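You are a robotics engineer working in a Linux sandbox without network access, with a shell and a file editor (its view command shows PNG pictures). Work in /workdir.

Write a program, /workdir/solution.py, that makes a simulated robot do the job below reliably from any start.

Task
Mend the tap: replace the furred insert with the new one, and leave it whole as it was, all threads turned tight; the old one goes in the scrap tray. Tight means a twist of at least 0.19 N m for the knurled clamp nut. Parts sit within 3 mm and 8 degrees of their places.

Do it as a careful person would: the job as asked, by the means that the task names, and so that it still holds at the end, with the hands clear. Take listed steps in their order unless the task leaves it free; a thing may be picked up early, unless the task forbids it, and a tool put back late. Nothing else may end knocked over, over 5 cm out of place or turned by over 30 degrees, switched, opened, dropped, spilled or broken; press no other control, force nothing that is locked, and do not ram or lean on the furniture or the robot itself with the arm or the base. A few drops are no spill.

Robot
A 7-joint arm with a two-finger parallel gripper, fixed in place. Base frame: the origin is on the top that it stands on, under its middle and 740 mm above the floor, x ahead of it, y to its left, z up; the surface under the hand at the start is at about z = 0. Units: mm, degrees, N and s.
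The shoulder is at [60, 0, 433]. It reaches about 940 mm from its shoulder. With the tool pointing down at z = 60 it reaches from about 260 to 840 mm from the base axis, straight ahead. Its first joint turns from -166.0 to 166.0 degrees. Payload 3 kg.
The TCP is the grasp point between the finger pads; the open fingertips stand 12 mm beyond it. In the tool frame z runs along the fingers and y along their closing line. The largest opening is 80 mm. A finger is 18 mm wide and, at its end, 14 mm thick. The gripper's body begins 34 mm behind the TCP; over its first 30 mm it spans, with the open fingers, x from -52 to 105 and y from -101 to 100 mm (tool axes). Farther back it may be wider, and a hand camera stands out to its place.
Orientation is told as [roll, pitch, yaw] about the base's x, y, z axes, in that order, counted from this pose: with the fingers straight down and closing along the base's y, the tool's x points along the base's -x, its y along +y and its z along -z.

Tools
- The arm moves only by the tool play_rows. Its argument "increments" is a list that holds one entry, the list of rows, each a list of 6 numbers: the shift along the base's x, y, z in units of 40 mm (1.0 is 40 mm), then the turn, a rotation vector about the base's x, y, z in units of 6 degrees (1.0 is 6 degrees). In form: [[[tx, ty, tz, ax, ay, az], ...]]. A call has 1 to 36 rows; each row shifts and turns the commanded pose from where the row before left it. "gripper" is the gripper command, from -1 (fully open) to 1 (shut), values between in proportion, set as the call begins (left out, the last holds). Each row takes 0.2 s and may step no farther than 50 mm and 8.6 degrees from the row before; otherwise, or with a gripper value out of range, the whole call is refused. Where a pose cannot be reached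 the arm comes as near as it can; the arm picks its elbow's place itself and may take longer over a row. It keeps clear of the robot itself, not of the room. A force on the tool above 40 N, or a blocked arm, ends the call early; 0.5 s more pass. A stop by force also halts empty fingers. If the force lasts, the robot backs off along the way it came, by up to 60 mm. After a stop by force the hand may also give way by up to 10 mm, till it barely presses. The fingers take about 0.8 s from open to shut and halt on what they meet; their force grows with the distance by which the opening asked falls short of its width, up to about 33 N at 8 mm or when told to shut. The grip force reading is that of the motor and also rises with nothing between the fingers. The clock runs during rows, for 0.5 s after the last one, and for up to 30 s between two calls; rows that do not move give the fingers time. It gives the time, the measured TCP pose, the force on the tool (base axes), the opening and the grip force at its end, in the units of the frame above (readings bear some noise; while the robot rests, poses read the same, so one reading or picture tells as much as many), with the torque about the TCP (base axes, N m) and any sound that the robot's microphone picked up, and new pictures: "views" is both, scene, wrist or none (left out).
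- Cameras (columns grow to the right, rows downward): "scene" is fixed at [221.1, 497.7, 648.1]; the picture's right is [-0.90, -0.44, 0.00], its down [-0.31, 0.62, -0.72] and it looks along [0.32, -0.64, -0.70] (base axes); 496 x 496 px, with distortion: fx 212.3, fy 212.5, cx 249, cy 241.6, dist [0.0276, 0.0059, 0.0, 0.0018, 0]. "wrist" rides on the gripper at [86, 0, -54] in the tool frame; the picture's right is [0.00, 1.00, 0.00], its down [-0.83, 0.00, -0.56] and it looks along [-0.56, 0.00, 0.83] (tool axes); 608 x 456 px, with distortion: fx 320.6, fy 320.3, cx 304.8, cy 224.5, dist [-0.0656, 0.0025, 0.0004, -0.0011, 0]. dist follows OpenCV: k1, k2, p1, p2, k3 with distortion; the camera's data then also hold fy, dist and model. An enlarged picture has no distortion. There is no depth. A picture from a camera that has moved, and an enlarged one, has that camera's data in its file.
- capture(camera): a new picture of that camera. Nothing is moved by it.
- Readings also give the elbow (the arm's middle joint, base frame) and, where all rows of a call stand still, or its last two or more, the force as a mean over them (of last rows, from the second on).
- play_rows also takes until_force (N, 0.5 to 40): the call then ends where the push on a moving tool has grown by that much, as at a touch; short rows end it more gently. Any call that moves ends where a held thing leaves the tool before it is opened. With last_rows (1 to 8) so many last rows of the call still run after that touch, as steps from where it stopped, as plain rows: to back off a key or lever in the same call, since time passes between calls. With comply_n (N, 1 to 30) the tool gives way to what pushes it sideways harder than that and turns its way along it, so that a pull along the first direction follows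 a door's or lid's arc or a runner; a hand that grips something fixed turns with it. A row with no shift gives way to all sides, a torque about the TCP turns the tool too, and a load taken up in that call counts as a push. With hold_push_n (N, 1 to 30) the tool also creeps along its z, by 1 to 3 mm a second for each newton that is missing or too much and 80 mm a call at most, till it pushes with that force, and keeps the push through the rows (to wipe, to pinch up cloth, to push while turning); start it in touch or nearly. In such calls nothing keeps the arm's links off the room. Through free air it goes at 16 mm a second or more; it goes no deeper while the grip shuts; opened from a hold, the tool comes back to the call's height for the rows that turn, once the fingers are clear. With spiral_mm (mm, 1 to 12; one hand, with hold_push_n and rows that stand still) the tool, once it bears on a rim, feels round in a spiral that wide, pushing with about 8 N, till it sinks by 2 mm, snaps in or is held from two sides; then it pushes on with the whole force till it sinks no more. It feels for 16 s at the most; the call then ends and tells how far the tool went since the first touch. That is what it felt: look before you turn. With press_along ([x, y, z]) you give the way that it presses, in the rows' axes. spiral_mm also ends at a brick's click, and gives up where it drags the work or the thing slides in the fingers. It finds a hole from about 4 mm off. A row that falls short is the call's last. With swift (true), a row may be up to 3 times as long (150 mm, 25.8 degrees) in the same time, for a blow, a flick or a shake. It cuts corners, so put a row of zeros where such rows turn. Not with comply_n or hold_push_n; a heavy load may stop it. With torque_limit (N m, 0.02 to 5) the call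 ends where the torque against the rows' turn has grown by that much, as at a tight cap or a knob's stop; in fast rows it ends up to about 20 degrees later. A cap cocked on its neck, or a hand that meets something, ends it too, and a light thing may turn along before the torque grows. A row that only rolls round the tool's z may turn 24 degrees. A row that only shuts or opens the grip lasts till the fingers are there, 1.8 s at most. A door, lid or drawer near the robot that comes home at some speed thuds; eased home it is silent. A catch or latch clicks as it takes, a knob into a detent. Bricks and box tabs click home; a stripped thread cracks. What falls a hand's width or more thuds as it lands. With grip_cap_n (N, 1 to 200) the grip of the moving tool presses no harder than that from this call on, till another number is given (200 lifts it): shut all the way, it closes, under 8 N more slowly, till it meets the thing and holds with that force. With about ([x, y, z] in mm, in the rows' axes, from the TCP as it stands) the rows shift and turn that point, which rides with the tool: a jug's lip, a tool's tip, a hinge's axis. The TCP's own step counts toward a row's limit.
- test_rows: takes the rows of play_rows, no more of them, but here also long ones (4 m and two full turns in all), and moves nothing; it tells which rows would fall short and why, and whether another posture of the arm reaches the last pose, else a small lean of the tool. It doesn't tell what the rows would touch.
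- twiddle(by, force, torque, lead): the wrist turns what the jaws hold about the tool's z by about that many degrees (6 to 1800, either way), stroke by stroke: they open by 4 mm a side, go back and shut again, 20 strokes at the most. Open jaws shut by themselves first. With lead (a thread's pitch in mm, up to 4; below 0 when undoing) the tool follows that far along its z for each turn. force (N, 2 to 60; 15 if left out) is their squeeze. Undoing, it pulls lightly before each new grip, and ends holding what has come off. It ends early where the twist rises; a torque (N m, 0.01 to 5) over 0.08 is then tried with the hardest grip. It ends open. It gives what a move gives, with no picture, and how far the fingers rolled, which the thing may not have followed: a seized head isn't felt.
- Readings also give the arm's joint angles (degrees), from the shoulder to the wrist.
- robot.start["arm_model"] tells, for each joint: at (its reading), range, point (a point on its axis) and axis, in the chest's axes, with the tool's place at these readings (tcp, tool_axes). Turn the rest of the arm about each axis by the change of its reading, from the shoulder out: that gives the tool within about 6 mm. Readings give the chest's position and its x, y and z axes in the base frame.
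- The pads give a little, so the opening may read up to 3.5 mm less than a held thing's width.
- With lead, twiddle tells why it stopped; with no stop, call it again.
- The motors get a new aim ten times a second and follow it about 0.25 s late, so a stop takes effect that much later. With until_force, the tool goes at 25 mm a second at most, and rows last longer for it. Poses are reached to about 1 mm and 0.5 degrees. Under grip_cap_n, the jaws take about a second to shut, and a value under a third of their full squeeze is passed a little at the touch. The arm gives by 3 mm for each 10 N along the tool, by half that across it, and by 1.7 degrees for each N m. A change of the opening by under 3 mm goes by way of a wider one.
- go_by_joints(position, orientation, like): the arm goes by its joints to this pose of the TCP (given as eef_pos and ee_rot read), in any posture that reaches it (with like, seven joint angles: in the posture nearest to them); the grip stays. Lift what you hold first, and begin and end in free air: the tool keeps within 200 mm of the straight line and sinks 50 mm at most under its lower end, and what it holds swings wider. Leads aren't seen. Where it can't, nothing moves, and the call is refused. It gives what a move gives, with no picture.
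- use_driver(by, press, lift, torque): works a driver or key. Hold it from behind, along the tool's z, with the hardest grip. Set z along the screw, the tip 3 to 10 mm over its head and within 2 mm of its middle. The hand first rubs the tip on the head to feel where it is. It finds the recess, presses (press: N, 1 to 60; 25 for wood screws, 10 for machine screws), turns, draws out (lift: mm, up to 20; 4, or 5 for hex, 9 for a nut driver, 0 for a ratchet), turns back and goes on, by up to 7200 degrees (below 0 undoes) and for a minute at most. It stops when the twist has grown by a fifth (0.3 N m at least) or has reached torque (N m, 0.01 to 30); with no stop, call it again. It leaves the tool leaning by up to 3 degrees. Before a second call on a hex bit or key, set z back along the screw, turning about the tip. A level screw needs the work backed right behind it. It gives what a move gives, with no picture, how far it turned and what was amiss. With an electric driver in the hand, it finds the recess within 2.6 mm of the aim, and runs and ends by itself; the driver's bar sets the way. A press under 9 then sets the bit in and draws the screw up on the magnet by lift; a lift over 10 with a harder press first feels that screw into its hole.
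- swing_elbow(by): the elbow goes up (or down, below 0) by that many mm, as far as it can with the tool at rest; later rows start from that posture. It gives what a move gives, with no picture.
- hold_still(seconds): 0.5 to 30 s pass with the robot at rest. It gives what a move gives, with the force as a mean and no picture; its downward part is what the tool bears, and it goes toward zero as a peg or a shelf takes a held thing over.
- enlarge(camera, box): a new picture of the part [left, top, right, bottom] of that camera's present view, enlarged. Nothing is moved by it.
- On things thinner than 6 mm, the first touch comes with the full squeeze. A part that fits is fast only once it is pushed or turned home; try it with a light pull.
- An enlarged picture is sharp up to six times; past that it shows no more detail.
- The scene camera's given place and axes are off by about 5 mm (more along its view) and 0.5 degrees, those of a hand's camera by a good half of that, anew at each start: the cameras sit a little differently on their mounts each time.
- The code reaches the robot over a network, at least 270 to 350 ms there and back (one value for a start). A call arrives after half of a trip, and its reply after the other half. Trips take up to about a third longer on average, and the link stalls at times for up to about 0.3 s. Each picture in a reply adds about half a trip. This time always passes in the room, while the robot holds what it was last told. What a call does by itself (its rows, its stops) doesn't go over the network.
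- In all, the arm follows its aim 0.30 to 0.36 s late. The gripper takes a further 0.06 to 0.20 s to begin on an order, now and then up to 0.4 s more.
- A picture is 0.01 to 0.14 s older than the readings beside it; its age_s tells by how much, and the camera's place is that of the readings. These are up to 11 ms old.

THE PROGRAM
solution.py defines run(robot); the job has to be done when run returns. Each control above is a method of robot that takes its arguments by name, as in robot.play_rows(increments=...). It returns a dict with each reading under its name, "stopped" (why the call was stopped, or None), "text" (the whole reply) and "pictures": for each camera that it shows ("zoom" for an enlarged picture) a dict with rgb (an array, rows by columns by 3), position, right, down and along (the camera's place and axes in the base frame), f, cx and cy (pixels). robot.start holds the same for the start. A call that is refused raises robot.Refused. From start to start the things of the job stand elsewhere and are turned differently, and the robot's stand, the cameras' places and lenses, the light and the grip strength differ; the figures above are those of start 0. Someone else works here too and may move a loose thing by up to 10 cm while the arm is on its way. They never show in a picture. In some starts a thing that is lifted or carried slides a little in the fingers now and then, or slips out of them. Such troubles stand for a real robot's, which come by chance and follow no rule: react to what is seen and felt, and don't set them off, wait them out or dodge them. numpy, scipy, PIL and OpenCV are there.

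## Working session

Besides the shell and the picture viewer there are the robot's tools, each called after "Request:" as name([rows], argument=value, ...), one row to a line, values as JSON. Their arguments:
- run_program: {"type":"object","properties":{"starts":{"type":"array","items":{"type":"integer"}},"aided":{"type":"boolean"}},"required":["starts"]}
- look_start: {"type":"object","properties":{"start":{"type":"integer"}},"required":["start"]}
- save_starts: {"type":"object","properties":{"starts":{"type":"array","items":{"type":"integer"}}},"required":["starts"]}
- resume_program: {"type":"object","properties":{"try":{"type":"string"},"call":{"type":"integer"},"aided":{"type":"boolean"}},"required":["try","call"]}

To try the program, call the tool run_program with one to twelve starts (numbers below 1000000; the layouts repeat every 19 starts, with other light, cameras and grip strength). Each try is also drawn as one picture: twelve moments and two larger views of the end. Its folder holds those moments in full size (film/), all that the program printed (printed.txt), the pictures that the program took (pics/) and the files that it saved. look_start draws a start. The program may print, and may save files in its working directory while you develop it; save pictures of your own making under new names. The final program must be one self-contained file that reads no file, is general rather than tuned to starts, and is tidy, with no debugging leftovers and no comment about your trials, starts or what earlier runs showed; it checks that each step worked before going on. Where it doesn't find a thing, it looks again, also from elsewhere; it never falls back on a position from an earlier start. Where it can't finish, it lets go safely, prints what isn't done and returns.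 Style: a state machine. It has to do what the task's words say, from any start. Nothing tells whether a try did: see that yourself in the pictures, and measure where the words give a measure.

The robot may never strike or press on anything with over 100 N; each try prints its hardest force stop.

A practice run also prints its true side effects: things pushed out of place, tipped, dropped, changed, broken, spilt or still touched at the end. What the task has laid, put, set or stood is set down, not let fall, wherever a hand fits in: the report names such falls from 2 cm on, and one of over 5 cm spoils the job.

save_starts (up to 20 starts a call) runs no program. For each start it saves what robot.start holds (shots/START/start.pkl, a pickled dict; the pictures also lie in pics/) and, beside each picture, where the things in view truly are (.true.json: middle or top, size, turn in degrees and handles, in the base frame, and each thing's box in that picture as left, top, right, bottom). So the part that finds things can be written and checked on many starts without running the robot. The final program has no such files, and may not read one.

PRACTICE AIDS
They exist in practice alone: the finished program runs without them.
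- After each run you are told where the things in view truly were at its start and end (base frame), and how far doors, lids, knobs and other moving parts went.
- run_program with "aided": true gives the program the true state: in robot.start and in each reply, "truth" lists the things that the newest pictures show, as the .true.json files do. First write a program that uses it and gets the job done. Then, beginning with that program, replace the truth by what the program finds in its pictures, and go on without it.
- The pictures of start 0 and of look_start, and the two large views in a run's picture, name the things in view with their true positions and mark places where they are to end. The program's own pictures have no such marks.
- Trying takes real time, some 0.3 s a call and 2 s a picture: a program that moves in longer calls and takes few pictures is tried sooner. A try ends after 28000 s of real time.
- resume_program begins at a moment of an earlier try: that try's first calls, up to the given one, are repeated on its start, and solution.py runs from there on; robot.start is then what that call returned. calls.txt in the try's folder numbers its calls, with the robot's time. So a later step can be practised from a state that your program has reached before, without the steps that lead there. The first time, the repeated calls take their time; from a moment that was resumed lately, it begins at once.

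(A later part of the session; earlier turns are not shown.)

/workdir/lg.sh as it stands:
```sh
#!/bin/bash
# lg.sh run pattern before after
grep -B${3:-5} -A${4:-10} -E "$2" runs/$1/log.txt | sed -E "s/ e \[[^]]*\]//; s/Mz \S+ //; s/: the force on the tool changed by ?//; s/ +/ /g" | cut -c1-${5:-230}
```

```bash
cd /workdir; for s in 2 13; do ./lg.sh 034_start$s 'above 40|exceed|40 N|over 40' 8 4 210; echo ======; done; ./lg.sh 034_start13 'did not close' 12 8 200; echo =====;  ./lg.sh 034_start0 'did not close' 12 8 200; echo =====; ./lg.sh 034_start16 '^!! OutOf' 5 5 260
```

```text
227 n3 t 487.0 p [570.2, -78.8, 152.7] r [0.0, -0.2, 161.4] F [-0.2, 0.4, -0.3] w 62.1 f 0.0 j -27 26 16 132 -18 24 -157 
228 n3 t 488.5 p [570.2, -77.4, 151.6] r [0.0, -0.2, 161.4] F [0.2, -0.6, -0.1] w 62.1 f 0.1 j -27 26 16 132 -18 23 -157 
229 n1 {'gripper': 1.0} t 490.7 p [570.0, -77.8, 151.6] r [0.0, 0.0, 161.4] F [0.1, -2.5, 0.7] w 47.7 f 45.5 j -27 26 16 133 -18 23 -157 
230 n27 {'torque_': 0.17} t 497.1 p [570.1, -78.1, 150.7] r [0.0, 0.0, -78.7] F [0.9, -3.0, 0.1] w 47.7 f 45.2 j 23 29 -28 132 32 26 48 
231 n1 {'gripper': -0.57} t 498.5 p [570.2, -77.1, 151.5] r [0.0, 0.0, -78.8] F [0.3, 0.2, 0.4] w 62.9 f 0.1 j 23 29 -28 132 32 26 48 
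232 n13 t 502.0 p [569.2, -77.0, 151.0] r [0.1, 0.2, 161.9] F [0.0, 0.3, -0.2] w 62.9 f 0.0 j -27 26 16 133 -19 23 -157 
233 n3 t 503.6 p [570.1, -77.1, 151.7] r [0.1, 0.2, 161.5] F [-0.7, -0.4, 0.5] w 62.9 f 0.1 j -27 26 16 133 -19 23 -157 
234 n1 {'gripper': 1.0} t 505.8 p [569.9, -78.0, 151.8] r [0.1, 0.2, 161.4] F [-0.1, -1.7, -0.1] w 47.6 f 45.1 j -27 26 16 133 -19 23 -157 
235 n27 {'torque_': 0.17} t 509.5 p [570.3, -77.0, 152.2] r [0.4, 0.0, 73.5] F [0.5, 0.4, 0.2] w 47.5 f 44.7 j -10 25 1 133 -1 22 -82 STOP stopped in row 13: the force on the tool passed it ['stops so far: 1, t
236 n3 t 511.1 p [570.3, -76.9, 152.1] r [0.0, -0.1, 71.9] F [1.1, 0.5, -0.8] w 47.5 f 44.6 j -9 25 1 133 -0 22 -80 ['stops so far: 1, the hardest at 40 N']
237 n3 t 512.6 p [570.5, -76.6, 152.1] r [0.0, -0.1, 69.6] F [0.4, 0.0, 0.4] w 47.5 f 44.2 j -9 25 0 133 0 22 -78 ['stops so far: 1, the hardest at 40 N']
238 n3 t 514.2 p [570.6, -76.5, 152.1] r [0.0, -0.2, 66.6] F [-0.1, -0.1, 0.7] w 47.1 f 43.8 j -8 25 -0 133 1 22 -76 ['stops so far: 1, the hardest at 40 N']
239 n1 {'gripper': -0.78} t 515.8 p [570.6, -76.5, 152.0] r [0.0, -0.1, 66.0] F [-0.2, -0.3, -0.7] w 71.3 f 0.1 j -8 25 -0 133 1 22 -75 ['stops so far: 1, the hardest at 40 N']
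== check clamp nut tries 0
240 n3 t 517.3 p [569.6, -76.7, 216.7] r [-0.1, -0.2, 66.1] F [1.0, -0.6, 0.4] w 71.3 f 0.2 j -8 16 -0 135 0 30 -75 ['stops so far: 1, the hardest at 40 N']
241 pic 036_check_nutz
 locate clamp nut guess (569.9 -77.9 89.0 y179.9 t0.0) -> (570.0 -77.9 89.0 y179.9 t0.0) [0.78, 0.27, 0.78] TRUE [570.0, -78.0, 117.0] y11.0 t0
== look shroud tries 0
 grasp pose (724.9 -102.6 63.0 y36.2 t0.0) twist 45 room 25
243 n11 {'gripper': -1.0} t 521.8 p [725.9, -103.2, 129.1] r [0.0, -0.1, 36.1] F [0.3, 0.6, 0.6] w 80.1 f 0.1 j -5 47 -4 96 5 38 -48 ['stops so far: 1, the hardest at 40 N']
244 pic 037_look_shroudz
 locate shroud guess (724.9 -102.6 0.0 y-128.8 t0.0) -> (725.3 -103.5 0.0 y-128.8 t0.0) [0.93, 0.13, 0.93] TRUE [726.0, -103.0, 33.0] y-129.0 t0
== grasp shroud tries 0
 grasp pose (725.3 -103.5 63.0 y36.2 t0.0) twist 45 room 26
246 n4 {'gripper': -1.0} t 524.8 p [726.0, -104.4, 105.9] r [0.0, -0.1, 36.1] F [1.0, 0.1, -0.2] w 80.1 f 0.0 j -6 50 -4 94 5 36 -48 ['stops so far: 1, the hardest at 40 N']
247 n5 t 526.8 p [725.8, -103.1, 90.1] r [0.0, -0.1, 36.2] F [-0.5, 0.3, -0.4] w 80.1 f 0.0 j -6 52 -3 94 5 35 -48 ['stops so far: 1, the hardest at 40 N']
248 n8 {'until_f': 10} t 529.3 p [725.6, -103.5, 62.6] r [0.0, -0.1, 36.1] F [0.8, -0.7, -0.7] w 80.1 f 0.0 j -6 55 -3 92 5 33 -48 ['stops so far: 1, the hardest at 40 N']
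249 n1 {'gripper': 1.0} t 531.5 p [725.6, -103.6, 62.5] r [0.1, -0.1, 36.1] F [0.3, 0.4, 0.5] w 54.5 f 44.8 j -6 55 -3 92 5 33 -48 ['stops so far: 1, the hardest at 40 N']
== lift shroud tries 0
250 n7 {'until_f': 15} t 533.9 p [725.0, -104.3, 87.5] r [0.1, -0.1, 36.1] F [0.5, 0.7, -1.8] w 54.5 f 44.9 j -6 52 -3 94 4 35 -48 ['stops so far: 1, the hardest at 40 N']
== fit shroud tries 0
251 n17 t 538.4 p [569.5, -77.6, 261.0] r [-0.1, 0.1, -15.2] F [0.1, -0.1, -0.3] w 54.5 f 45.3 j 6 10 -14 134 4 36 4 ['stops so far: 1, the hardest at 40 N']
252 pic 038_fit_shroudz
 locate_held shroud guess (569.1 -77.6 198.5 y179.9 t0.3) -> (568.7 -78.0 198.3 y179.9 t0.3) [0.92, 0.92] TRUE [569.0, -78.0, 232.0] y180.0 t0
253 n5 t 541.1 p [569.6, -76.8, 248.6] r [-0.1, 0.1, -15.2] F [0.3, -0.4, -1.3] w 54.5 f 44.9 j 6 12 -14 134 5 34 3 ['stops so far: 1, the hardest at 40 N']
254 n36 {'until_f': 5} t 549.3 p [570.6, -77.5, 150.7] r [0.0, 0.0, -15.2] F [-0.2, 0.4, 1.2] w 54.5 f 44.6 j 3 26 -10 133 11 22 -1 STOP stopped in row 36: the force on the tool changed b ['stops so far: 1, the
255 n1 {'gripper': -0.96} t 550.7 p [569.5, -77.3, 150.3] r [0.0, 0.0, -15.2] F [-0.2, 0.8, 0.3] w 78.3 f 0.1 j 3 26 -10 133 11 22 -2 ['stops so far: 1, the hardest at 40 N']
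== check shroud tries 0
256 n3 t 552.2 p [570.1, -77.7, 214.7] r [0.0, 0.0, -15.2] F [1.0, -0.7, -0.4] w 78.3 f 0.0 j 5 16 -13 134 7 30 2 ['stops so far: 1, the hardest at 40 N']
257 pic 039_check_shroudz
 locate shroud guess (569.9 -77.9 88.0 y179.9 t0.0) -> (570.0 -77.5 88.0 y179.9 t0.0) [0.86, 0.16, 0.86] TRUE [570.0, -78.0, 121.0] y180.0 t0
258 pic 040_check_shroudz
== look heat stop ring tries 0
 grasp pose (544.0 77.2 13.5 y9.2 t0.0) twist 0 room 28
260 n13 {'gripper': -1.0} t 557.7 p [544.2, 77.1, 77.0] r [0.1, -0.2, 9.3] F [-0.1, 0.8, -0.9] w 78.3 f 0.0 j 11 35 -1 134 5 11 -4 ['stops so far: 1, the hardest at 40 N']
261 pic 041_look_ringz
 locate heat stop ring guess (544.0 77.2 0.0 y144.2 t0.0) -> (543.4 76.2 0.0 y144.2 t0.0) [0.93, 0.93] TRUE [544.0, 76.0, 4.0] y144.0 t0
== grasp heat stop ring tries 0
 grasp pose (543.4 76.2 13.5 y9.2 t0.0) twist 0 room 27
263 n4 {'gripper': -0.44} t 561.0 p [543.5, 76.7, 54.2] r [0.1, -0.2, 9.3] F [1.0, 0.1, 0.3] w 57.4 f 0.1 j 11 39 -1 133 5 8 -4 ['stops so far: 1, the hardest at 40 N']
264 n5 t 563.1 p [543.8, 75.6, 39.0] r [0.1, -0.2, 9.3] F [-0.1, -0.2, 0.4] w 57.4 f 0.1 j 10 41 -1 131 5 7 -4 ['stops so far: 1, the hardest at 40 N']
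265 n3 t 564.6 p [542.8, 76.5, 40.3] r [0.1, -0.2, 9.3] F [0.8, -0.4, -0.4] w 57.4 f 0.1 j 11 41 -1 132 5 7 -4 ['stops so far: 1, the hardest at 40 N']
266 n8 {'until_f': 10} t 567.2 p [542.8, 76.5, 13.9] r [0.1, -0.2, 9.3] F [0.3, 0.3, 0.1] w 57.4 f 0.1 j 10 46 -0 129 5 5 -4 ['stops so far: 1, the hardest at 40 N']
267 n1 {'gripper': 1.0} t 568.8 p [542.7, 76.4, 13.7] r [0.2, 0.2, 9.3] F [0.0, -0.3, 0.9] w 31.0 f 44.7 j 10 46 -0 129 5 6 -4 ['stops so far: 1, the hardest at 40 N']
== lift heat stop ring tries 0
268 n6 {'until_f': 15} t 571.0 p [543.1, 77.3, 38.2] r [0.2, 0.3, 9.3] F [-0.1, -0.1, -0.2] w 31.0 f 45.3 j 11 41 -1 131 5 8 -4 ['stops so far: 1, the hardest at 40 N']
== fit heat stop ring tries 0
269 n15 t 575.0 p [568.1, -78.1, 211.0] r [0.0, 0.5, 44.6] F [0.2, -0.1, -0.4] w 31.0 f 45.0 j -5 16 -3 134 1 30 -54 ['stops so far: 1, the hardest at 40 N']
270 pic 042_fit_ringz
 locate_held heat stop ring guess (568.5 -77.7 197.3 y179.5 t0.4) -> (568.8 -77.6 197.4 y179.5 t0.4) [0.86, 0.84] TRUE [569.0, -77.0, 202.0] y180.0 t0
271 n5 t 577.7 p [568.2, -78.2, 199.8] r [0.0, 0.5, 44.6] F [-0.3, -0.2, -0.3] w 31.0 f 44.8 j -6 18 -3 134 1 28 -54 ['stops so far: 1, the hardest at 40 N']
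272 n14 {'until_f': 5} t 581.4 p [567.9, -78.6, 169.6] r [0.0, 0.5, 44.6] F [0.2, 0.1, -0.3] w 31.0 f 45.3 j -4 22 -4 134 3 24 -55 STOP stopped in row 14: the force on the tool changed b ['stops so far: 1, the 
273 n1 {'gripper': -0.38} t 583.0 p [567.9, -78.6, 169.6] r [0.0, 0.5, 44.6] F [0.6, -0.2, 0.2] w 55.2 f 0.1 j -4 22 -4 134 3 24 -55 ['stops so far: 1, the hardest at 40 N']
== check heat stop ring tries 0
274 n3 t 584.6 p [567.8, -78.1, 234.3] r [0.0, 0.5, 44.6] F [0.6, 0.1, 0.6] w 55.2 f 0.0 j -3 13 -5 135 1 33 -54 ['stops so far: 1, the hardest at 40 N']
275 pic 043_check_ringz
 locate heat stop ring guess (568.9 -77.9 156.0 y179.5 t0.0) -> (568.5 -77.9 156.0 y179.5 t0.0) [0.8, 0.19, 0.8] TRUE [569.0, -78.0, 160.0] y180.0 t0
276 pic 044_check_ringz
== look lever tries 0
 grasp pose (677.4 31.5 16.9 y93.2 t7.0) twist 90 room 21
278 n16 {'gripper': -1.0} t 590.6 p [677.1, 31.7, 80.7] r [-0.1, -6.9, 93.1] F [0.1, 0.3, 0.8] w 79.9 f 0.0 j -6 46 8 107 2 27 -96 ['stops so far: 1, the hardest at 40 N']
279 pic 045_look_leverz
 locate lever guess (677.3 33.3 2.5 y-86.8 t7.0) -> (678.4 32.6 2.5 y-86.9 t7.0) [0.66, 0.67] TRUE [680.0, -4.0, 11.0] y-87.0 t7
== grasp lever tries 0
 grasp pose (678.5 30.9 16.9 y93.1 t7.0) twist 90 room 21
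281 n4 {'gripper': -0.58} t 594.4 p [678.7, 29.9, 58.8] r [-0.1, -7.0, 93.1] F [0.6, 0.1, -0.1] w 63.2 f 0.1 j -6 50 8 106 2 26 -96 ['stops so far: 1, the hardest at 40 N']
282 n5 t 596.4 p [677.8, 31.1, 44.0] r [-0.2, -7.0, 93.1] F [1.1, -0.2, 0.4] w 63.2 f 0.1 j -6 52 8 104 2 24 -96 ['stops so far: 1, the hardest at 40 N']
283 n8 {'until_f': 10} t 599.0 p [677.8, 31.3, 15.7] r [-0.1, -7.0, 93.1] F [-0.2, -0.8, -0.8] w 63.2 f 0.0 j -5 56 7 102 3 23 -97 ['stops so far: 1, the hardest at 40 N']
284 n1 {'gripper': 1.0} t 600.5 p [677.8, 31.1, 15.8] r [-0.1, -7.0, 93.1] F [-0.6, 0.4, -0.2] w 37.3 f 45.5 j -5 56 7 102 3 23 -97 ['stops so far: 1, the hardest at 40 N']
== lift lever tries 0
285 n6 {'until_f': 15} t 602.7 p [679.3, 31.7, 41.0] r [-0.1, -7.0, 93.1] F [-0.4, 0.5, -1.8] w 37.3 f 45.0 j -5 52 7 104 3 24 -97 ['stops so far: 1, the hardest at 40 N']
== fit lever tries 0
286 n22 t 608.3 p [569.5, -77.8, 210.6] r [0.0, 0.2, 0.0] F [0.9, 0.0, -1.2] w 37.3 f 44.9 j 4 17 -12 134 7 30 -14 ['stops so far: 1, the hardest at 40 N']
287 pic 046_fit_lever
 locate_held lever guess (569.3 -77.8 197.2 y-180.0 t0.2) -> (570.0 -78.2 196.2 y-179.6 t0.2) [0.75, 0.72] TRUE [534.0, -78.0, 210.0] y-179.0 t0
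288 n5 t 611.5 p [568.3, -77.4, 199.7] r [0.0, 0.1, -0.4] F [0.1, -0.3, -2.1] w 37.5 f 45.1 j 6 18 -14 134 10 28 -15 ['stops so far: 1, the hardest at 40 N']
289 n11 {'until_f': 5} t 614.5 p [568.7, -77.7, 177.4] r [0.0, 0.1, -0.4] F [0.2, -0.1, 0.4] w 37.5 f 45.1 j 6 22 -13 134 11 26 -16 STOP stopped in row 11: the force on the tool changed b ['stops so far: 1, the
290 n1 {'gripper': -0.54} t 616.0 p [568.7, -77.7, 177.4] r [0.0, 0.1, -0.4] F [0.3, 0.8, 0.4] w 61.3 f 0.0 j 6 22 -13 134 11 26 -16 ['stops so far: 1, the hardest at 40 N']
== check lever tries 0
291 n3 t 617.6 p [568.8, -77.2, 244.7] r [0.0, 0.1, -0.4] F [-0.7, -0.6, -0.2] w 61.3 f 0.0 j 8 12 -16 134 6 34 -12 ['stops so far: 1, the hardest at 40 N']
292 pic 047_check_leverz
 locate lever guess (569.2 -78.5 164.5 y180.0 t3.0) -> (569.4 -77.9 164.5 y-179.2 t3.0) [0.73, 0.29, 0.81] TRUE [533.0, -79.0, 175.0] y-179.0 t3
== finish tries 0
293 n4 t 620.5 p [568.9, -77.2, 341.0] r [0.0, 0.1, -0.4] F [0.2, 0.0, -0.8] w 61.3 f 0.2 j 8 1 -17 132 0 48 -8 ['stops so far: 1, the hardest at 40 N']
======
212 n3 t 486.9 p [177.8, 619.7, 151.4] r [0.2, 0.0, -110.6] F [0.1, 0.5, 0.0] w 61.9 f 0.1 j 78 38 1 108 -2 34 -169 
213 n1 {'gripper': 1.0} t 489.2 p [177.6, 619.8, 151.4] r [0.2, 0.0, -110.6] F [0.3, -0.2, 0.5] w 47.4 f 41.4 j 78 38 1 108 -2 34 -169 
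214 n27 {'torque_': 0.17} t 495.7 p [178.2, 620.2, 150.5] r [0.2, 0.1, 9.1] F [1.9, 4.3, -0.2] w 47.4 f 40.9 j 118 49 -42 105 47 44 42 
215 n1 {'gripper': -0.56} t 497.6 p [178.2, 620.2, 150.5] r [0.2, 0.1, 8.9] F [0.6, 0.5, -0.1] w 62.5 f 0.2 j 118 50 -42 105 47 44 42 
216 n13 t 501.4 p [177.8, 619.6, 152.0] r [0.1, -0.2, -110.5] F [-0.7, 0.3, 0.1] w 62.5 f 0.1 j 79 38 0 108 -1 34 -170 
217 n3 t 503.0 p [177.5, 619.8, 152.8] r [0.1, -0.1, -110.6] F [0.0, -0.3, 0.0] w 62.5 f 0.0 j 79 38 0 108 -1 34 -170 
218 n3 t 504.6 p [178.6, 619.7, 151.9] r [-0.2, 0.3, -110.6] F [0.1, 0.3, -0.3] w 62.5 f 0.0 j 78 38 1 108 -0 34 -170 
219 n1 {'gripper': 1.0} t 506.9 p [177.6, 619.9, 151.8] r [-0.2, 0.4, -110.6] F [-0.5, 3.5, 0.5] w 46.7 f 40.7 j 78 38 1 108 -0 33 -170 
220 n27 {'torque_': 0.17} t 512.0 p [177.6, 620.2, 151.4] r [0.2, -0.1, 104.1] F [0.1, 0.1, 0.4] w 47.5 f 40.6 j 105 42 -27 106 30 38 -44 STOP stopped in row 19: the force on the tool passed it ['stops so far: 
221 n3 t 513.7 p [177.6, 620.3, 151.4] r [-0.2, -0.1, 102.3] F [1.3, 0.4, 0.1] w 47.6 f 41.2 j 105 42 -27 107 30 38 -42 ['stops so far: 1, the hardest at 40 N']
222 n3 t 515.4 p [177.5, 620.4, 151.4] r [-0.2, -0.1, 99.8] F [0.8, -0.6, 0.2] w 47.1 f 41.3 j 106 43 -27 106 30 38 -39 ['stops so far: 1, the hardest at 40 N']
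223 n3 t 517.0 p [177.7, 620.5, 151.4] r [-0.2, 0.0, 97.2] F [-0.1, 0.7, 1.2] w 46.8 f 40.8 j 106 43 -28 106 30 38 -37 ['stops so far: 1, the hardest at 40 N']
224 n1 {'gripper': -0.77} t 518.7 p [177.7, 620.5, 151.3] r [-0.2, 0.0, 96.7] F [0.2, 0.2, -0.4] w 71.0 f 0.1 j 106 43 -28 106 31 38 -37 ['stops so far: 1, the hardest at 40 N']
== check clamp nut tries 0
225 n3 t 520.4 p [177.8, 620.0, 216.1] r [-0.2, -0.1, 96.7] F [0.2, -0.4, 0.2] w 71.0 f 0.1 j 110 36 -33 108 27 44 -34 ['stops so far: 1, the hardest at 40 N']
226 pic 036_check_nutz
 locate clamp nut guess (178.0 619.9 89.0 y-90.0 t0.0) -> (178.0 619.9 89.0 y-90.0 t0.0) [0.81, 0.81] TRUE [178.0, 620.0, 117.0] y17.0 t0
== look shroud tries 0
 grasp pose (-57.7 580.1 63.0 y146.0 t0.0) twist 45 room 39
228 n13 {'gripper': -1.0} t 525.4 p [-57.4, 580.9, 127.5] r [-0.3, -0.2, 146.1] F [0.1, 0.6, 0.5] w 80.0 f 0.1 j 119 38 -16 116 21 29 -59 ['stops so far: 1, the hardest at 40 N']
229 pic 037_look_shroudz
 locate shroud guess (-57.7 580.1 0.0 y-79.0 t0.0) -> (-56.2 579.5 0.0 y-79.0 t0.0) [0.93, 0.09, 0.93] TRUE [-57.0, 580.0, 33.0] y-79.0 t0
== grasp shroud tries 0
 grasp pose (-56.2 579.5 63.0 y146.0 t0.0) twist 45 room 39
231 n4 {'gripper': -1.0} t 528.5 p [-55.9, 579.6, 104.5] r [-0.3, -0.2, 146.0] F [-0.5, -0.3, 0.6] w 80.0 f 0.1 j 118 41 -15 115 22 27 -60 ['stops so far: 1, the hardest at 40 N']
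232 n5 t 530.6 p [-55.9, 579.9, 89.7] r [-0.3, -0.2, 146.0] F [-0.6, -0.6, 0.8] w 80.0 f 0.0 j 117 43 -14 114 22 25 -60 ['stops so far: 1, the hardest at 40 N']
233 n8 {'until_f': 10} t 533.3 p [-55.7, 580.2, 62.9] r [-0.3, -0.2, 146.0] F [-0.7, 0.1, -0.5] w 80.0 f 0.0 j 115 47 -12 112 23 23 -60 ['stops so far: 1, the hardest at 40 N']
234 n1 {'gripper': 1.0} t 535.6 p [-55.8, 580.2, 62.9] r [-0.2, -0.2, 146.0] F [0.3, -0.6, 0.0] w 54.8 f 40.9 j 115 47 -12 112 23 23 -60 ['stops so far: 1, the hardest at 40 N']
== lift shroud tries 0
235 n6 {'until_f': 15} t 537.8 p [-56.4, 579.7, 87.4] r [-0.2, -0.2, 146.0] F [0.2, -0.2, -1.0] w 54.8 f 40.7 j 117 44 -14 114 23 25 -60 ['stops so far: 1, the hardest at 40 N']
== fit shroud tries 0
236 n16 t 542.2 p [178.3, 619.3, 260.2] r [-0.3, -0.2, 135.2] F [-0.6, -0.2, 0.8] w 54.8 f 40.6 j 105 29 -28 109 19 46 -68 ['stops so far: 1, the hardest at 40 N']
237 pic 038_fit_shroudz
 locate_held shroud guess (178.5 619.5 197.3 y-89.8 t0.1) -> (178.4 619.3 197.1 y-89.8 t0.1) [0.93, 0.94] TRUE [178.0, 620.0, 230.0] y-90.0 t0
238 n5 t 545.0 p [178.3, 620.5, 248.6] r [-0.3, -0.2, 135.2] F [0.7, 0.4, -1.4] w 54.8 f 40.8 j 105 30 -27 109 19 45 -68 ['stops so far: 1, the hardest at 40 N']
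239 n36 {'until_f': 5} t 553.2 p [177.7, 620.4, 151.0] r [-0.2, -0.3, 135.2] F [0.3, -0.5, 0.3] w 54.8 f 40.4 j 100 41 -22 107 24 36 -72 STOP stopped in row 36: the force on the tool changed b ['stops so far: 1
240 n1 {'gripper': -0.97} t 554.7 p [177.7, 620.3, 151.0] r [-0.3, -0.3, 135.2] F [-0.7, -0.7, 0.4] w 78.7 f 0.1 j 100 41 -22 107 24 36 -72 ['stops so far: 1, the hardest at 40 N']
< truncated lines 134-147 >
...1, the hardest at 40 N']
250 n8 {'until_f': 10} t 570.1 p [18.9, 549.4, 13.3] r [-0.2, 0.2, 124.3] F [0.1, 0.4, 0.0] w 58.1 f 0.1 j 109 51 -11 115 31 16 -52 ['stops so far: 1, the hardest at 40 N']
251 n1 {'gripper': 1.0} t 572.0 p [18.8, 549.3, 13.1] r [-0.2, 0.2, 124.3] F [-1.1, 0.4, -0.3] w 0.3 f 28.9 j 109 51 -11 116 31 16 -52 ['stops so far: 1, the hardest at 40 N']
252 n1 {'gripper': -0.44} t 573.8 p [18.9, 549.3, 13.1] r [-0.2, 0.2, 124.3] F [-0.7, -1.1, 0.5] w 58.2 f 0.0 j 109 51 -11 116 31 16 -52 ['stops so far: 1, the hardest at 40 N']
!! Setback the fingers did not close on the heat stop ring
== back_off heat stop ring tries 1
253 n11 {'until_f': 15} t 577.1 p [18.5, 548.9, 62.4] r [-0.2, 0.2, 124.3] F [0.2, -1.3, -0.2] w 58.2 f 0.1 j 112 44 -15 120 30 20 -51 ['stops so far: 1, the hardest at 40 N']
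== look heat stop ring tries 1
 grasp pose (19.2 549.4 13.5 y124.0 t0.0) twist 30 room 34
255 n4 {'gripper': -1.0} t 579.5 p [18.6, 549.1, 77.2] r [-0.2, 0.2, 124.3] F [0.5, -0.4, 0.0] w 80.2 f 0.0 j 113 42 -16 121 29 21 -50 ['stops so far: 1, the hardest at 40 N']
256 pic 042_look_ringz
 locate heat stop ring guess (19.2 549.4 0.0 y-86.0 t0.0) -> None [0.0, 0.0, 0.0] TRUE [-62.0, 552.0, 4.0] y-80.0 t0
== search heat stop ring tries 1
257 n12 t 583.7 p [19.0, 549.1, 348.5] r [-0.2, 0.0, 123.9] F [0.5, 0.2, -0.4] w 80.2 f 0.0 j 124 7 -31 124 4 50 -33 ['stops so far: 1, the hardest at 40 N']
258 n8 t 586.4 p [19.1, 549.1, 348.0] r [-0.2, -0.2, 3.9] F [0.5, 0.0, -0.5] w 80.2 f 0.1 j 136 8 -43 124 7 51 85 ['stops so far: 1, the hardest at 40 N']
259 pic 043_search_ring
260 n7 t 589.5 p [19.8, 549.2, 348.7] r [-0.2, -0.1, 94.2] F [0.6, -0.2, 0.8] w 80.2 f 0.0 j 129 7 -36 124 5 50 -4 ['stops so far: 1, the hardest at 40 N']
261 pic 044_search_ring
262 n7 t 592.8 p [19.4, 549.2, 348.6] r [-0.1, 0.1, -175.9] F [0.0, 0.5, -0.1] w 80.2 f 0.0 j 118 6 -24 124 3 50 -92 ['stops so far: 1, the hardest at 40 N']
263 pic 045_search_ring
264 n7 t 595.9 p [18.8, 549.0, 348.2] r [-0.1, 0.1, -85.6] F [-1.2, 0.9, -0.6] w 80.2 f 0.1 j 113 6 -19 124 3 50 -182 ['stops so far: 1, the hardest at 40 N']
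265 pic 046_search_ring
266 n7 {'gripper': -1.0} t 601.3 p [-61.9, 551.2, 228.9] r [-0.2, 0.1, -77.6] F [-0.5, -0.4, -0.2] w 80.2 f 0.1 j 120 21 -17 124 11 36 -187 ['stops so far: 1, the hardest at 40 N']
267 n3 t 603.0 p [-61.8, 551.1, 228.9] r [-0.2, 0.1, -77.6] F [0.2, 0.4, -0.3] w 80.2 f 0.0 j 120 21 -17 124 11 36 -187 ['stops so far: 1, the hardest at 40 N']
268 pic 047_search_ringz
269 n7 t 606.1 p [-61.3, 551.0, 228.4] r [-0.2, -0.2, -167.5] F [0.2, 0.0, 1.0] w 80.2 f 0.1 j 136 24 -33 124 22 37 -105 ['stops so far: 1, the hardest at 40 N']
270 pic 048_search_ringz
271 n7 t 609.1 p [-61.5, 551.5, 228.3] r [0.0, -0.1, 102.3] F [0.5, -0.4, 0.2] w 80.2 f 0.1 j 145 28 -43 123 29 40 -20 ['stops so far: 1, the hardest at 40 N']
272 pic 049_search_ringz
273 n7 t 612.2 p [-61.4, 551.5, 228.4] r [-0.1, -0.2, 12.0] F [0.7, -0.8, -0.2] w 80.2 f 0.1 j 145 28 -43 123 29 40 71 ['stops so far: 1, the hardest at 40 N']
274 pic 050_search_ringz
 identify heat stop ring guess (-61.4 551.5 0.0 y0.0 t0.0) -> (-61.5 551.5 0.0 y-0.0 t0.0) [0.77, 0.77, 0.2, 0.19, 0.13, 0.09] TRUE [-62.0, 552.0, 4.0] y-80.0 t0
== grasp heat stop ring tries 1
 grasp pose (-61.5 551.5 13.5 y105.0 t0.0) twist 3 room 26
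276 n22 {'gripper': -0.44} t 619.8 p [-61.2, 551.1, 53.7] r [-0.2, -0.1, 104.7] F [0.0, -0.3, -0.3] w 58.0 f 0.1 j 119 46 -14 116 29 20 -22 ['stops so far: 1, the hardest at 40 N']
277 n5 t 621.9 p [-61.7, 551.4, 38.7] r [-0.2, -0.1, 104.7] F [0.7, 0.2, 0.1] w 58.0 f 0.1 j 118 48 -13 115 29 19 -22 ['stops so far: 1, the hardest at 40 N']
278 n3 t 623.6 p [-61.6, 551.4, 39.9] r [-0.2, -0.1, 105.2] F [-0.1, 1.1, 0.0] w 58.0 f 0.0 j 118 48 -13 115 29 19 -23 ['stops so far: 1, the hardest at 40 N']
279 n8 {'until_f': 10} t 626.3 p [-61.6, 551.4, 13.7] r [0.2, -0.1, 105.1] F [-0.9, 0.3, -0.3] w 58.0 f 0.1 j 116 52 -11 113 29 18 -24 ['stops so far: 1, the hardest at 40 N']
280 n1 {'gripper': 1.0} t 628.0 p [-61.8, 551.4, 13.7] r [0.2, -0.1, 105.2] F [0.3, -0.4, -1.0] w 31.8 f 41.0 j 116 52 -11 113 29 18 -24 ['stops so far: 1, the hardest at 40 N']
== lift heat stop ring tries 1
281 n6 {'until_f': 15} t 630.3 p [-61.7, 551.0, 39.2] r [0.2, -0.2, 105.2] F [0.9, -0.4, -0.5] w 31.8 f 41.2 j 117 48 -12 115 28 19 -23 ['stops so far: 1, the hardest at 40 N']
== fit heat stop ring tries 1
282 n22 t 636.0 p [179.0, 618.5, 212.6] r [0.3, 0.0, 15.5] F [0.4, -0.3, 1.4] w 31.8 f 41.2 j 117 40 -41 108 36 46 41 ['stops so far: 1, the hardest at 40 N']
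283 pic 051_fit_ringz
 locate_held heat stop ring guess (179.0 618.6 198.9 y-89.7 t0.1) -> (179.0 618.5 198.6 y-89.7 t0.1) [0.91, 0.86] TRUE [179.0, 619.0, 203.0] y-169.0 t0
284 n5 t 638.9 p [179.5, 618.8, 200.9] r [0.3, 0.0, 15.5] F [0.2, 0.3, -0.1] w 31.8 f 40.9 j 116 41 -40 108 37 45 40 ['stops so far: 1, the hardest at 40 N']
285 n3 t 640.6 p [178.0, 619.5, 199.8] r [0.3, 0.0, 15.0] F [0.1, -0.6, 0.6] w 31.8 f 41.3 j 116 41 -40 107 37 45 41 ['stops so far: 1, the hardest at 40 N']
286 n14 {'until_f': 5} t 644.4 p [179.2, 619.9, 169.7] r [0.3, 0.0, 15.0] F [-1.0, -0.4, 0.5] w 31.8 f 41.5 j 114 44 -37 106 39 43 40 STOP stopped in row 14: the force on the tool changed b ['stops so far: 1, t
287 n1 {'gripper': -0.4} t 646.0 p [178.1, 619.7, 169.8] r [0.3, 0.0, 15.0] F [0.3, 0.7, 1.1] w 55.8 f 0.1 j 114 44 -37 106 39 42 40 ['stops so far: 1, the hardest at 40 N']
== check heat stop ring tries 1
288 n3 t 647.6 p [178.2, 619.4, 234.1] r [0.3, 0.0, 15.1] F [0.0, 0.4, 0.1] w 55.8 f 0.1 j 117 37 -41 108 33 47 43 ['stops so far: 1, the hardest at 40 N']
289 pic 052_check_ringz
 locate heat stop ring guess (178.4 619.7 156.0 y-90.2 t0.0) -> (178.6 619.6 156.0 y-90.2 t0.0) [0.85, 0.28, 0.85] TRUE [179.0, 620.0, 160.0] y-170.0 t0
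290 pic 053_check_ringz
== look lever tries 0
291 n24 t 654.9 p [178.3, 619.8, 390.1] r [0.2, -0.1, 124.0] F [0.4, 0.0, -0.5] w 55.8 f 0.2 j 109 19 -33 103 12 62 -53 ['stops so far: 1, the hardest at 40 N']
292 go_by_joints [109.1, 19.2, -33.4, 102.7, 12.1, 61.7, -52.6] -> [77.0, 16.4, 2.5, 102.9, -0.8, 60.8, -44.6] t 657.3 
 grasp pose (33.4 684.6 16.9 y62.3 t7.0) twist -30 room 29
294 n21 {'gripper': -1.0} t 663.0 p [31.8, 685.2, 82.2] r [0.0, -6.9, 62.1] F [0.0, 0.0, 0.1] w 79.7 f 0.2 j 94 53 -1 95 -6 27 36 ['stops so far: 1, the hardest at 40 N']
295 pic 054_look_leverz
 locate lever guess (34.2 686.1 2.5 y-117.7 t7.0) -> (34.2 684.5 2.5 y-117.7 t7.0) [0.81, 0.81] TRUE [17.0, 652.0, 11.0] y-118.0 t7
== grasp lever tries 0
 grasp pose (33.4 682.9 16.9 y62.3 t7.0) twist -30 room 28
297 n4 {'gripper': -0.58} t 666.7 p [32.5, 682.6, 59.2] r [0.0, -6.9, 62.1] F [0.1, 0.6, -0.6] w 63.9 f 0.1 j 94 56 -1 94 -6 25 36 ['stops so far: 1, the hardest at 40 N']
298 n5 t 668.8 p [32.9, 683.1, 43.2] r [0.0, -6.9, 62.1] F [-0.2, -1.5, 0.3] w 63.9 f 0.0 j 94 58 -1 92 -6 24 36 ['stops so far: 1, the hardest at 40 N']
299 n8 {'until_f': 10} t 671.4 p [32.8, 683.0, 17.7] r [0.0, -6.9, 62.1] F [-1.1, -0.1, 0.4] w 63.9 f 0.2 j 94 62 -1 90 -6 23 36 ['stops so far: 1, the hardest at 40 N']
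300 n1 {'gripper': 1.0} t 673.1 p [32.8, 682.9, 17.5] r [0.0, -6.9, 62.1] F [0.4, 0.9, -0.2] w 37.9 f 40.8 j 94 62 -1 90 -6 23 36 ['stops so far: 1, the hardest at 40 N']
== lift lever tries 0
301 n7 {'until_f': 15} t 675.5 p [33.0, 682.6, 42.7] r [0.0, -6.9, 62.1] F [-0.2, 0.2, -1.4] w 37.9 f 40.5 j 94 58 -2 92 -4 24 35 ['stops so far: 1, the hardest at 40 N']
== fit lever tries 0
302 n14 t 679.5 p [177.8, 619.2, 214.3] r [0.1, 0.1, 89.9] F [-0.2, 0.0, -0.7] w 37.9 f 40.8 j 75 31 4 109 -4 40 -8 ['stops so far: 1, the hardest at 40 N']
303 pic 055_fit_lever
 locate_held lever guess (177.8 619.4 199.2 y-89.9 t0.1) -> (177.8 619.9 198.4 y-89.8 t0.1) [0.76, 0.76] TRUE [178.0, 584.0, 212.0] y-90.0 t0
304 n5 t 682.7 p [177.7, 619.6, 202.6] r [0.1, 0.1, 90.0] F [-0.9, 0.5, -1.0] w 37.9 f 40.8 j 75 32 4 109 -4 39 -8 ['stops so far: 1, the hardest at 40 N']
305 n11 {'until_f': 5} t 685.8 p [178.0, 619.4, 179.5] r [0.1, 0.1, 90.0] F [-0.5, -0.1, 0.2] w 37.9 f 41.2 j 75 35 4 109 -4 37 -8 STOP stopped in row 11: the force on the tool changed b ['stops so far: 1, the 
306 n1 {'gripper': -0.55} t 687.2 p [178.0, 619.4, 179.5] r [0.1, 0.1, 89.9] F [-0.5, 0.2, -0.5] w 61.8 f 0.0 j 75 35 4 109 -4 37 -8 ['stops so far: 1, the hardest at 40 N']
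== check lever tries 0
307 n3 t 689.0 p [177.6, 618.4, 244.5] r [0.1, 0.1, 89.9] F [0.0, 1.0, 0.9] w 61.8 f 0.0 j 74 28 6 109 -4 43 -8 ['stops so far: 1, the hardest at 40 N']
308 pic 056_check_leverz
 locate lever guess (177.8 619.5 164.5 y-89.7 t3.0) -> (178.0 619.4 164.5 y-89.7 t3.0) [0.65, 0.33, 0.77] TRUE [178.0, 583.0, 175.0] y-90.0 t3
== finish tries 0
309 n4 t 691.9 p [177.5, 619.2, 339.7] r [0.1, 0.1, 89.9] F [1.5, 0.7, -0.8] w 61.8 f 0.0 j 73 20 7 106 -3 55 -9 ['stops so far: 1, the hardest at 40 N']
======
== look heat stop ring tries 0
 grasp pose (18.0 549.8 13.5 y124.0 t0.0) twist 30 room 35
245 n13 {'gripper': -1.0} t 561.9 p [18.0, 549.7, 78.2] r [-0.2, 0.2, 124.3] F [0.0, 0.9, -0.2] w 78.7 f 0.2 j 114 42 -16 121 29 21 -50 ['stops so far: 1, the hardest at 40 N']
246 pic 041_look_ringz
 locate heat stop ring guess (18.0 549.8 0.0 y-86.0 t0.0) -> (19.2 549.4 0.0 y-86.0 t0.0) [0.9, 0.91] TRUE [19.0, 550.0, 4.0] y-86.0 t0
== grasp heat stop ring tries 0
 grasp pose (19.2 549.4 13.5 y124.0 t0.0) twist 30 room 34
248 n4 {'gripper': -0.44} t 565.4 p [19.0, 549.6, 55.6] r [-0.2, 0.2, 124.3] F [0.3, 0.5, 0.5] w 58.1 f 0.0 j 112 45 -14 119 30 20 -51 ['stops so far: 1, the hardest at 40 N']
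249 n5 t 567.4 p [19.3, 549.1, 40.0] r [-0.2, 0.2, 124.3] F [0.3, 0.6, 0.5] w 58.1 f 0.0 j 111 47 -13 118 30 18 -51 ['stops so far: 1, the hardest at 40 N']
250 n8 {'until_f': 10} t 570.1 p [18.9, 549.4, 13.3] r [-0.2, 0.2, 124.3] F [0.1, 0.4, 0.0] w 58.1 f 0.1 j 109 51 -11 115 31 16 -52 ['stops so far: 1, the hardest at 40 N']
251 n1 {'gripper': 1.0} t 572.0 p [18.8, 549.3, 13.1] r [-0.2, 0.2, 124.3] F [-1.1, 0.4, -0.3] w 0.3 f 28.9 j 109 51 -11 116 31 16 -52 ['stops so far: 1, the hardest at 40 N']
252 n1 {'gripper': -0.44} t 573.8 p [18.9, 549.3, 13.1] r [-0.2, 0.2, 124.3] F [-0.7, -1.1, 0.5] w 58.2 f 0.0 j 109 51 -11 116 31 16 -52 ['stops so far: 1, the hardest at 40 N']
!! Setback the fingers did not close on the heat stop ring
== back_off heat stop ring tries 1
253 n11 {'until_f': 15} t 577.1 p [18.5, 548.9, 62.4] r [-0.2, 0.2, 124.3] F [0.2, -1.3, -0.2] w 58.2 f 0.1 j 112 44 -15 120 30 20 -51 ['stops so far: 1, the hardest at 40 N']
== look heat stop ring tries 1
 grasp pose (19.2 549.4 13.5 y124.0 t0.0) twist 30 room 34
255 n4 {'gripper': -1.0} t 579.5 p [18.6, 549.1, 77.2] r [-0.2, 0.2, 124.3] F [0.5, -0.4, 0.0] w 80.2 f 0.0 j 113 42 -16 121 29 21 -50 ['stops so far: 1, the hardest at 40 N']
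256 pic 042_look_ringz
 locate heat stop ring guess (19.2 549.4 0.0 y-86.0 t0.0) -> None [0.0, 0.0, 0.0] TRUE [-62.0, 552.0, 4.0] y-80.0 t0
== search heat stop ring tries 1
=====
 grasp pose (341.4 154.4 13.5 y58.8 t0.0) twist 30 room 29
276 n13 {'gripper': -1.0} t 583.1 p [341.6, 156.3, 78.4] r [-0.1, -0.1, 59.3] F [-0.2, 0.4, 0.2] w 79.0 f 0.0 j 24 28 15 159 47 -10 -69 
277 pic 045_look_ringz
 locate heat stop ring guess (341.4 154.4 0.0 y28.8 t0.0) -> (341.5 153.5 0.0 y28.8 t0.0) [0.91, 0.91] TRUE [341.0, 154.0, 4.0] y27.0 t0
== grasp heat stop ring tries 0
 grasp pose (341.5 153.5 13.5 y58.8 t0.0) twist 30 room 29
279 n4 {'gripper': -0.44} t 586.1 p [341.5, 154.6, 54.5] r [-0.1, -0.1, 59.2] F [0.3, 0.5, -0.5] w 58.1 f 0.0 j 19 35 18 157 44 -15 -69 
280 n5 t 588.0 p [340.5, 154.4, 41.3] r [-0.1, -0.2, 59.3] F [-0.2, 1.0, 0.1] w 58.1 f 0.0 j 18 38 19 156 43 -17 -68 
281 n3 t 589.6 p [341.9, 153.9, 40.1] r [0.2, 0.2, 58.8] F [0.0, 0.4, 0.8] w 58.1 f 0.0 j 18 38 18 155 44 -16 -68 
282 n8 {'until_f': 10} t 592.1 p [341.5, 152.8, 13.2] r [0.1, 0.3, 58.8] F [-0.4, -0.1, 0.0] w 58.1 f 0.1 j 17 45 18 152 41 -20 -68 
283 n1 {'gripper': 1.0} t 593.9 p [341.5, 152.9, 13.1] r [0.2, 0.3, 58.8] F [-0.2, -0.9, 0.1] w 0.1 f 25.3 j 17 45 18 152 41 -20 -68 
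284 n1 {'gripper': -0.44} t 595.6 p [341.4, 152.9, 13.1] r [0.2, 0.3, 58.8] F [-0.4, -1.0, 0.9] w 57.9 f 0.1 j 17 45 18 152 41 -20 -68 
!! Setback the fingers did not close on the heat stop ring
== back_off heat stop ring tries 1
285 n11 {'until_f': 15} t 598.7 p [341.2, 153.6, 61.7] r [0.2, 0.3, 58.8] F [0.1, -0.2, 0.2] w 57.9 f 0.0 j 21 32 16 158 44 -12 -67 
286 n17 t 603.5 p [425.5, 252.7, 388.4] r [0.1, 0.3, 79.6] F [0.9, 0.0, -0.7] w 57.9 f 0.0 j 64 -17 -29 141 -10 54 -37 
287 go_by_joints [64.0, -16.6, -28.6, 141.2, -9.8, 54.2, -37.4] -> [34.4, -14.5, 0.3, 141.1, 0.0, 53.6, -45.0] t 605.5 
== look heat stop ring tries 1
 grasp pose (341.5 153.5 13.5 y58.8 t0.0) twist 30 room 29
289 n17 {'gripper': -1.0} t 610.3 p [340.7, 153.1, 78.1] r [0.2, 0.1, 58.7] F [-0.3, 0.1, 0.2] w 80.0 f 0.0 j 28 27 0 163 0 -10 -31 
290 pic 046_look_ringz
=====
157 pic 028_look_newz
 locate new insert guess (87.2 -455.0 0.0 y23.6 t0.0) -> (87.2 -454.5 0.0 y21.9 t0.0) [0.84, 0.2, 0.83] TRUE [87.0, -455.0, 14.0] y22.0 t0
== grasp new insert tries 0
 grasp pose (87.2 -454.5 24.5 y81.9 t28.0) twist 168 room 9
160 n5 {'gripper': -0.49} t 344.0 p [86.7, -456.0, 91.1] r [-0.2, 26.2, 79.1] F [-0.1, 0.0, 0.1] w 59.7 f 0.1 j -63 40 -20 150 -4 -32 -151 ['out of reach, approached as far as the arm can: row 3 (row 3: joint 6 at its end (1 is at the shoulder); short by 2.0 m
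!! OutOfReach a pose was out of reach
== back_off new insert tries 1
161 n11 {'until_f': 15} t 347.3 p [87.4, -455.9, 140.0] r [-0.2, 26.2, 79.1] F [-0.4, 0.2, -0.6] w 59.7 f 0.1 j -60 30 -24 154 -4 -27 -153 
== look new insert tries 1
163 test would fall short: row 6 (row 6: joint 6 at its end (1 is at the shoulder); short by 100.0 mm and 0.0 degrees; another posture of the arm reaches the last pose)
164 test would fall short: row 6 (row 6: joint 6 at its end (1 is at the shoulder); short by 5.0 mm and 0.0 degrees; another posture of the arm reaches the last pose)
--
167 pic 029_look_newz
 locate new insert guess (87.2 -454.5 0.0 y21.9 t0.0) -> (87.6 -454.6 0.0 y21.9 t0.0) [0.85, 0.19, 0.85] TRUE [87.0, -455.0, 14.0] y22.0 t0
== grasp new insert tries 1
 grasp pose (87.6 -454.6 24.5 y81.9 t28.0) twist 168 room 9
170 n6 {'gripper': -0.49} t 356.0 p [88.3, -455.7, 85.6] r [0.2, 26.5, 78.5] F [-0.3, -0.1, -0.1] w 59.7 f 0.1 j -62 41 -20 149 -2 -33 -152 ['out of reach, approached as far as the arm can: row 5 (row 5: joint 6 at its end (1 is at the shoulder); short by 6.0 
!! OutOfReach a pose was out of reach
== back_off new insert tries 2
171 n11 {'until_f': 15} t 359.3 p [88.1, -455.3, 136.0] r [0.2, 26.5, 78.6] F [0.4, -0.3, -0.1] w 59.7 f 0.0 j -59 31 -24 154 -2 -27 -153 
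== look new insert tries 2
173 test would fall short: row 6 (row 6: joint 6 at its end (1 is at the shoulder); short by 95.0 mm and 0.0 degrees; another posture of the arm reaches the last pose)
 grasp pose (87.6 -454.6 24.5 y81.9 t22.0) twist 168 room 7
```

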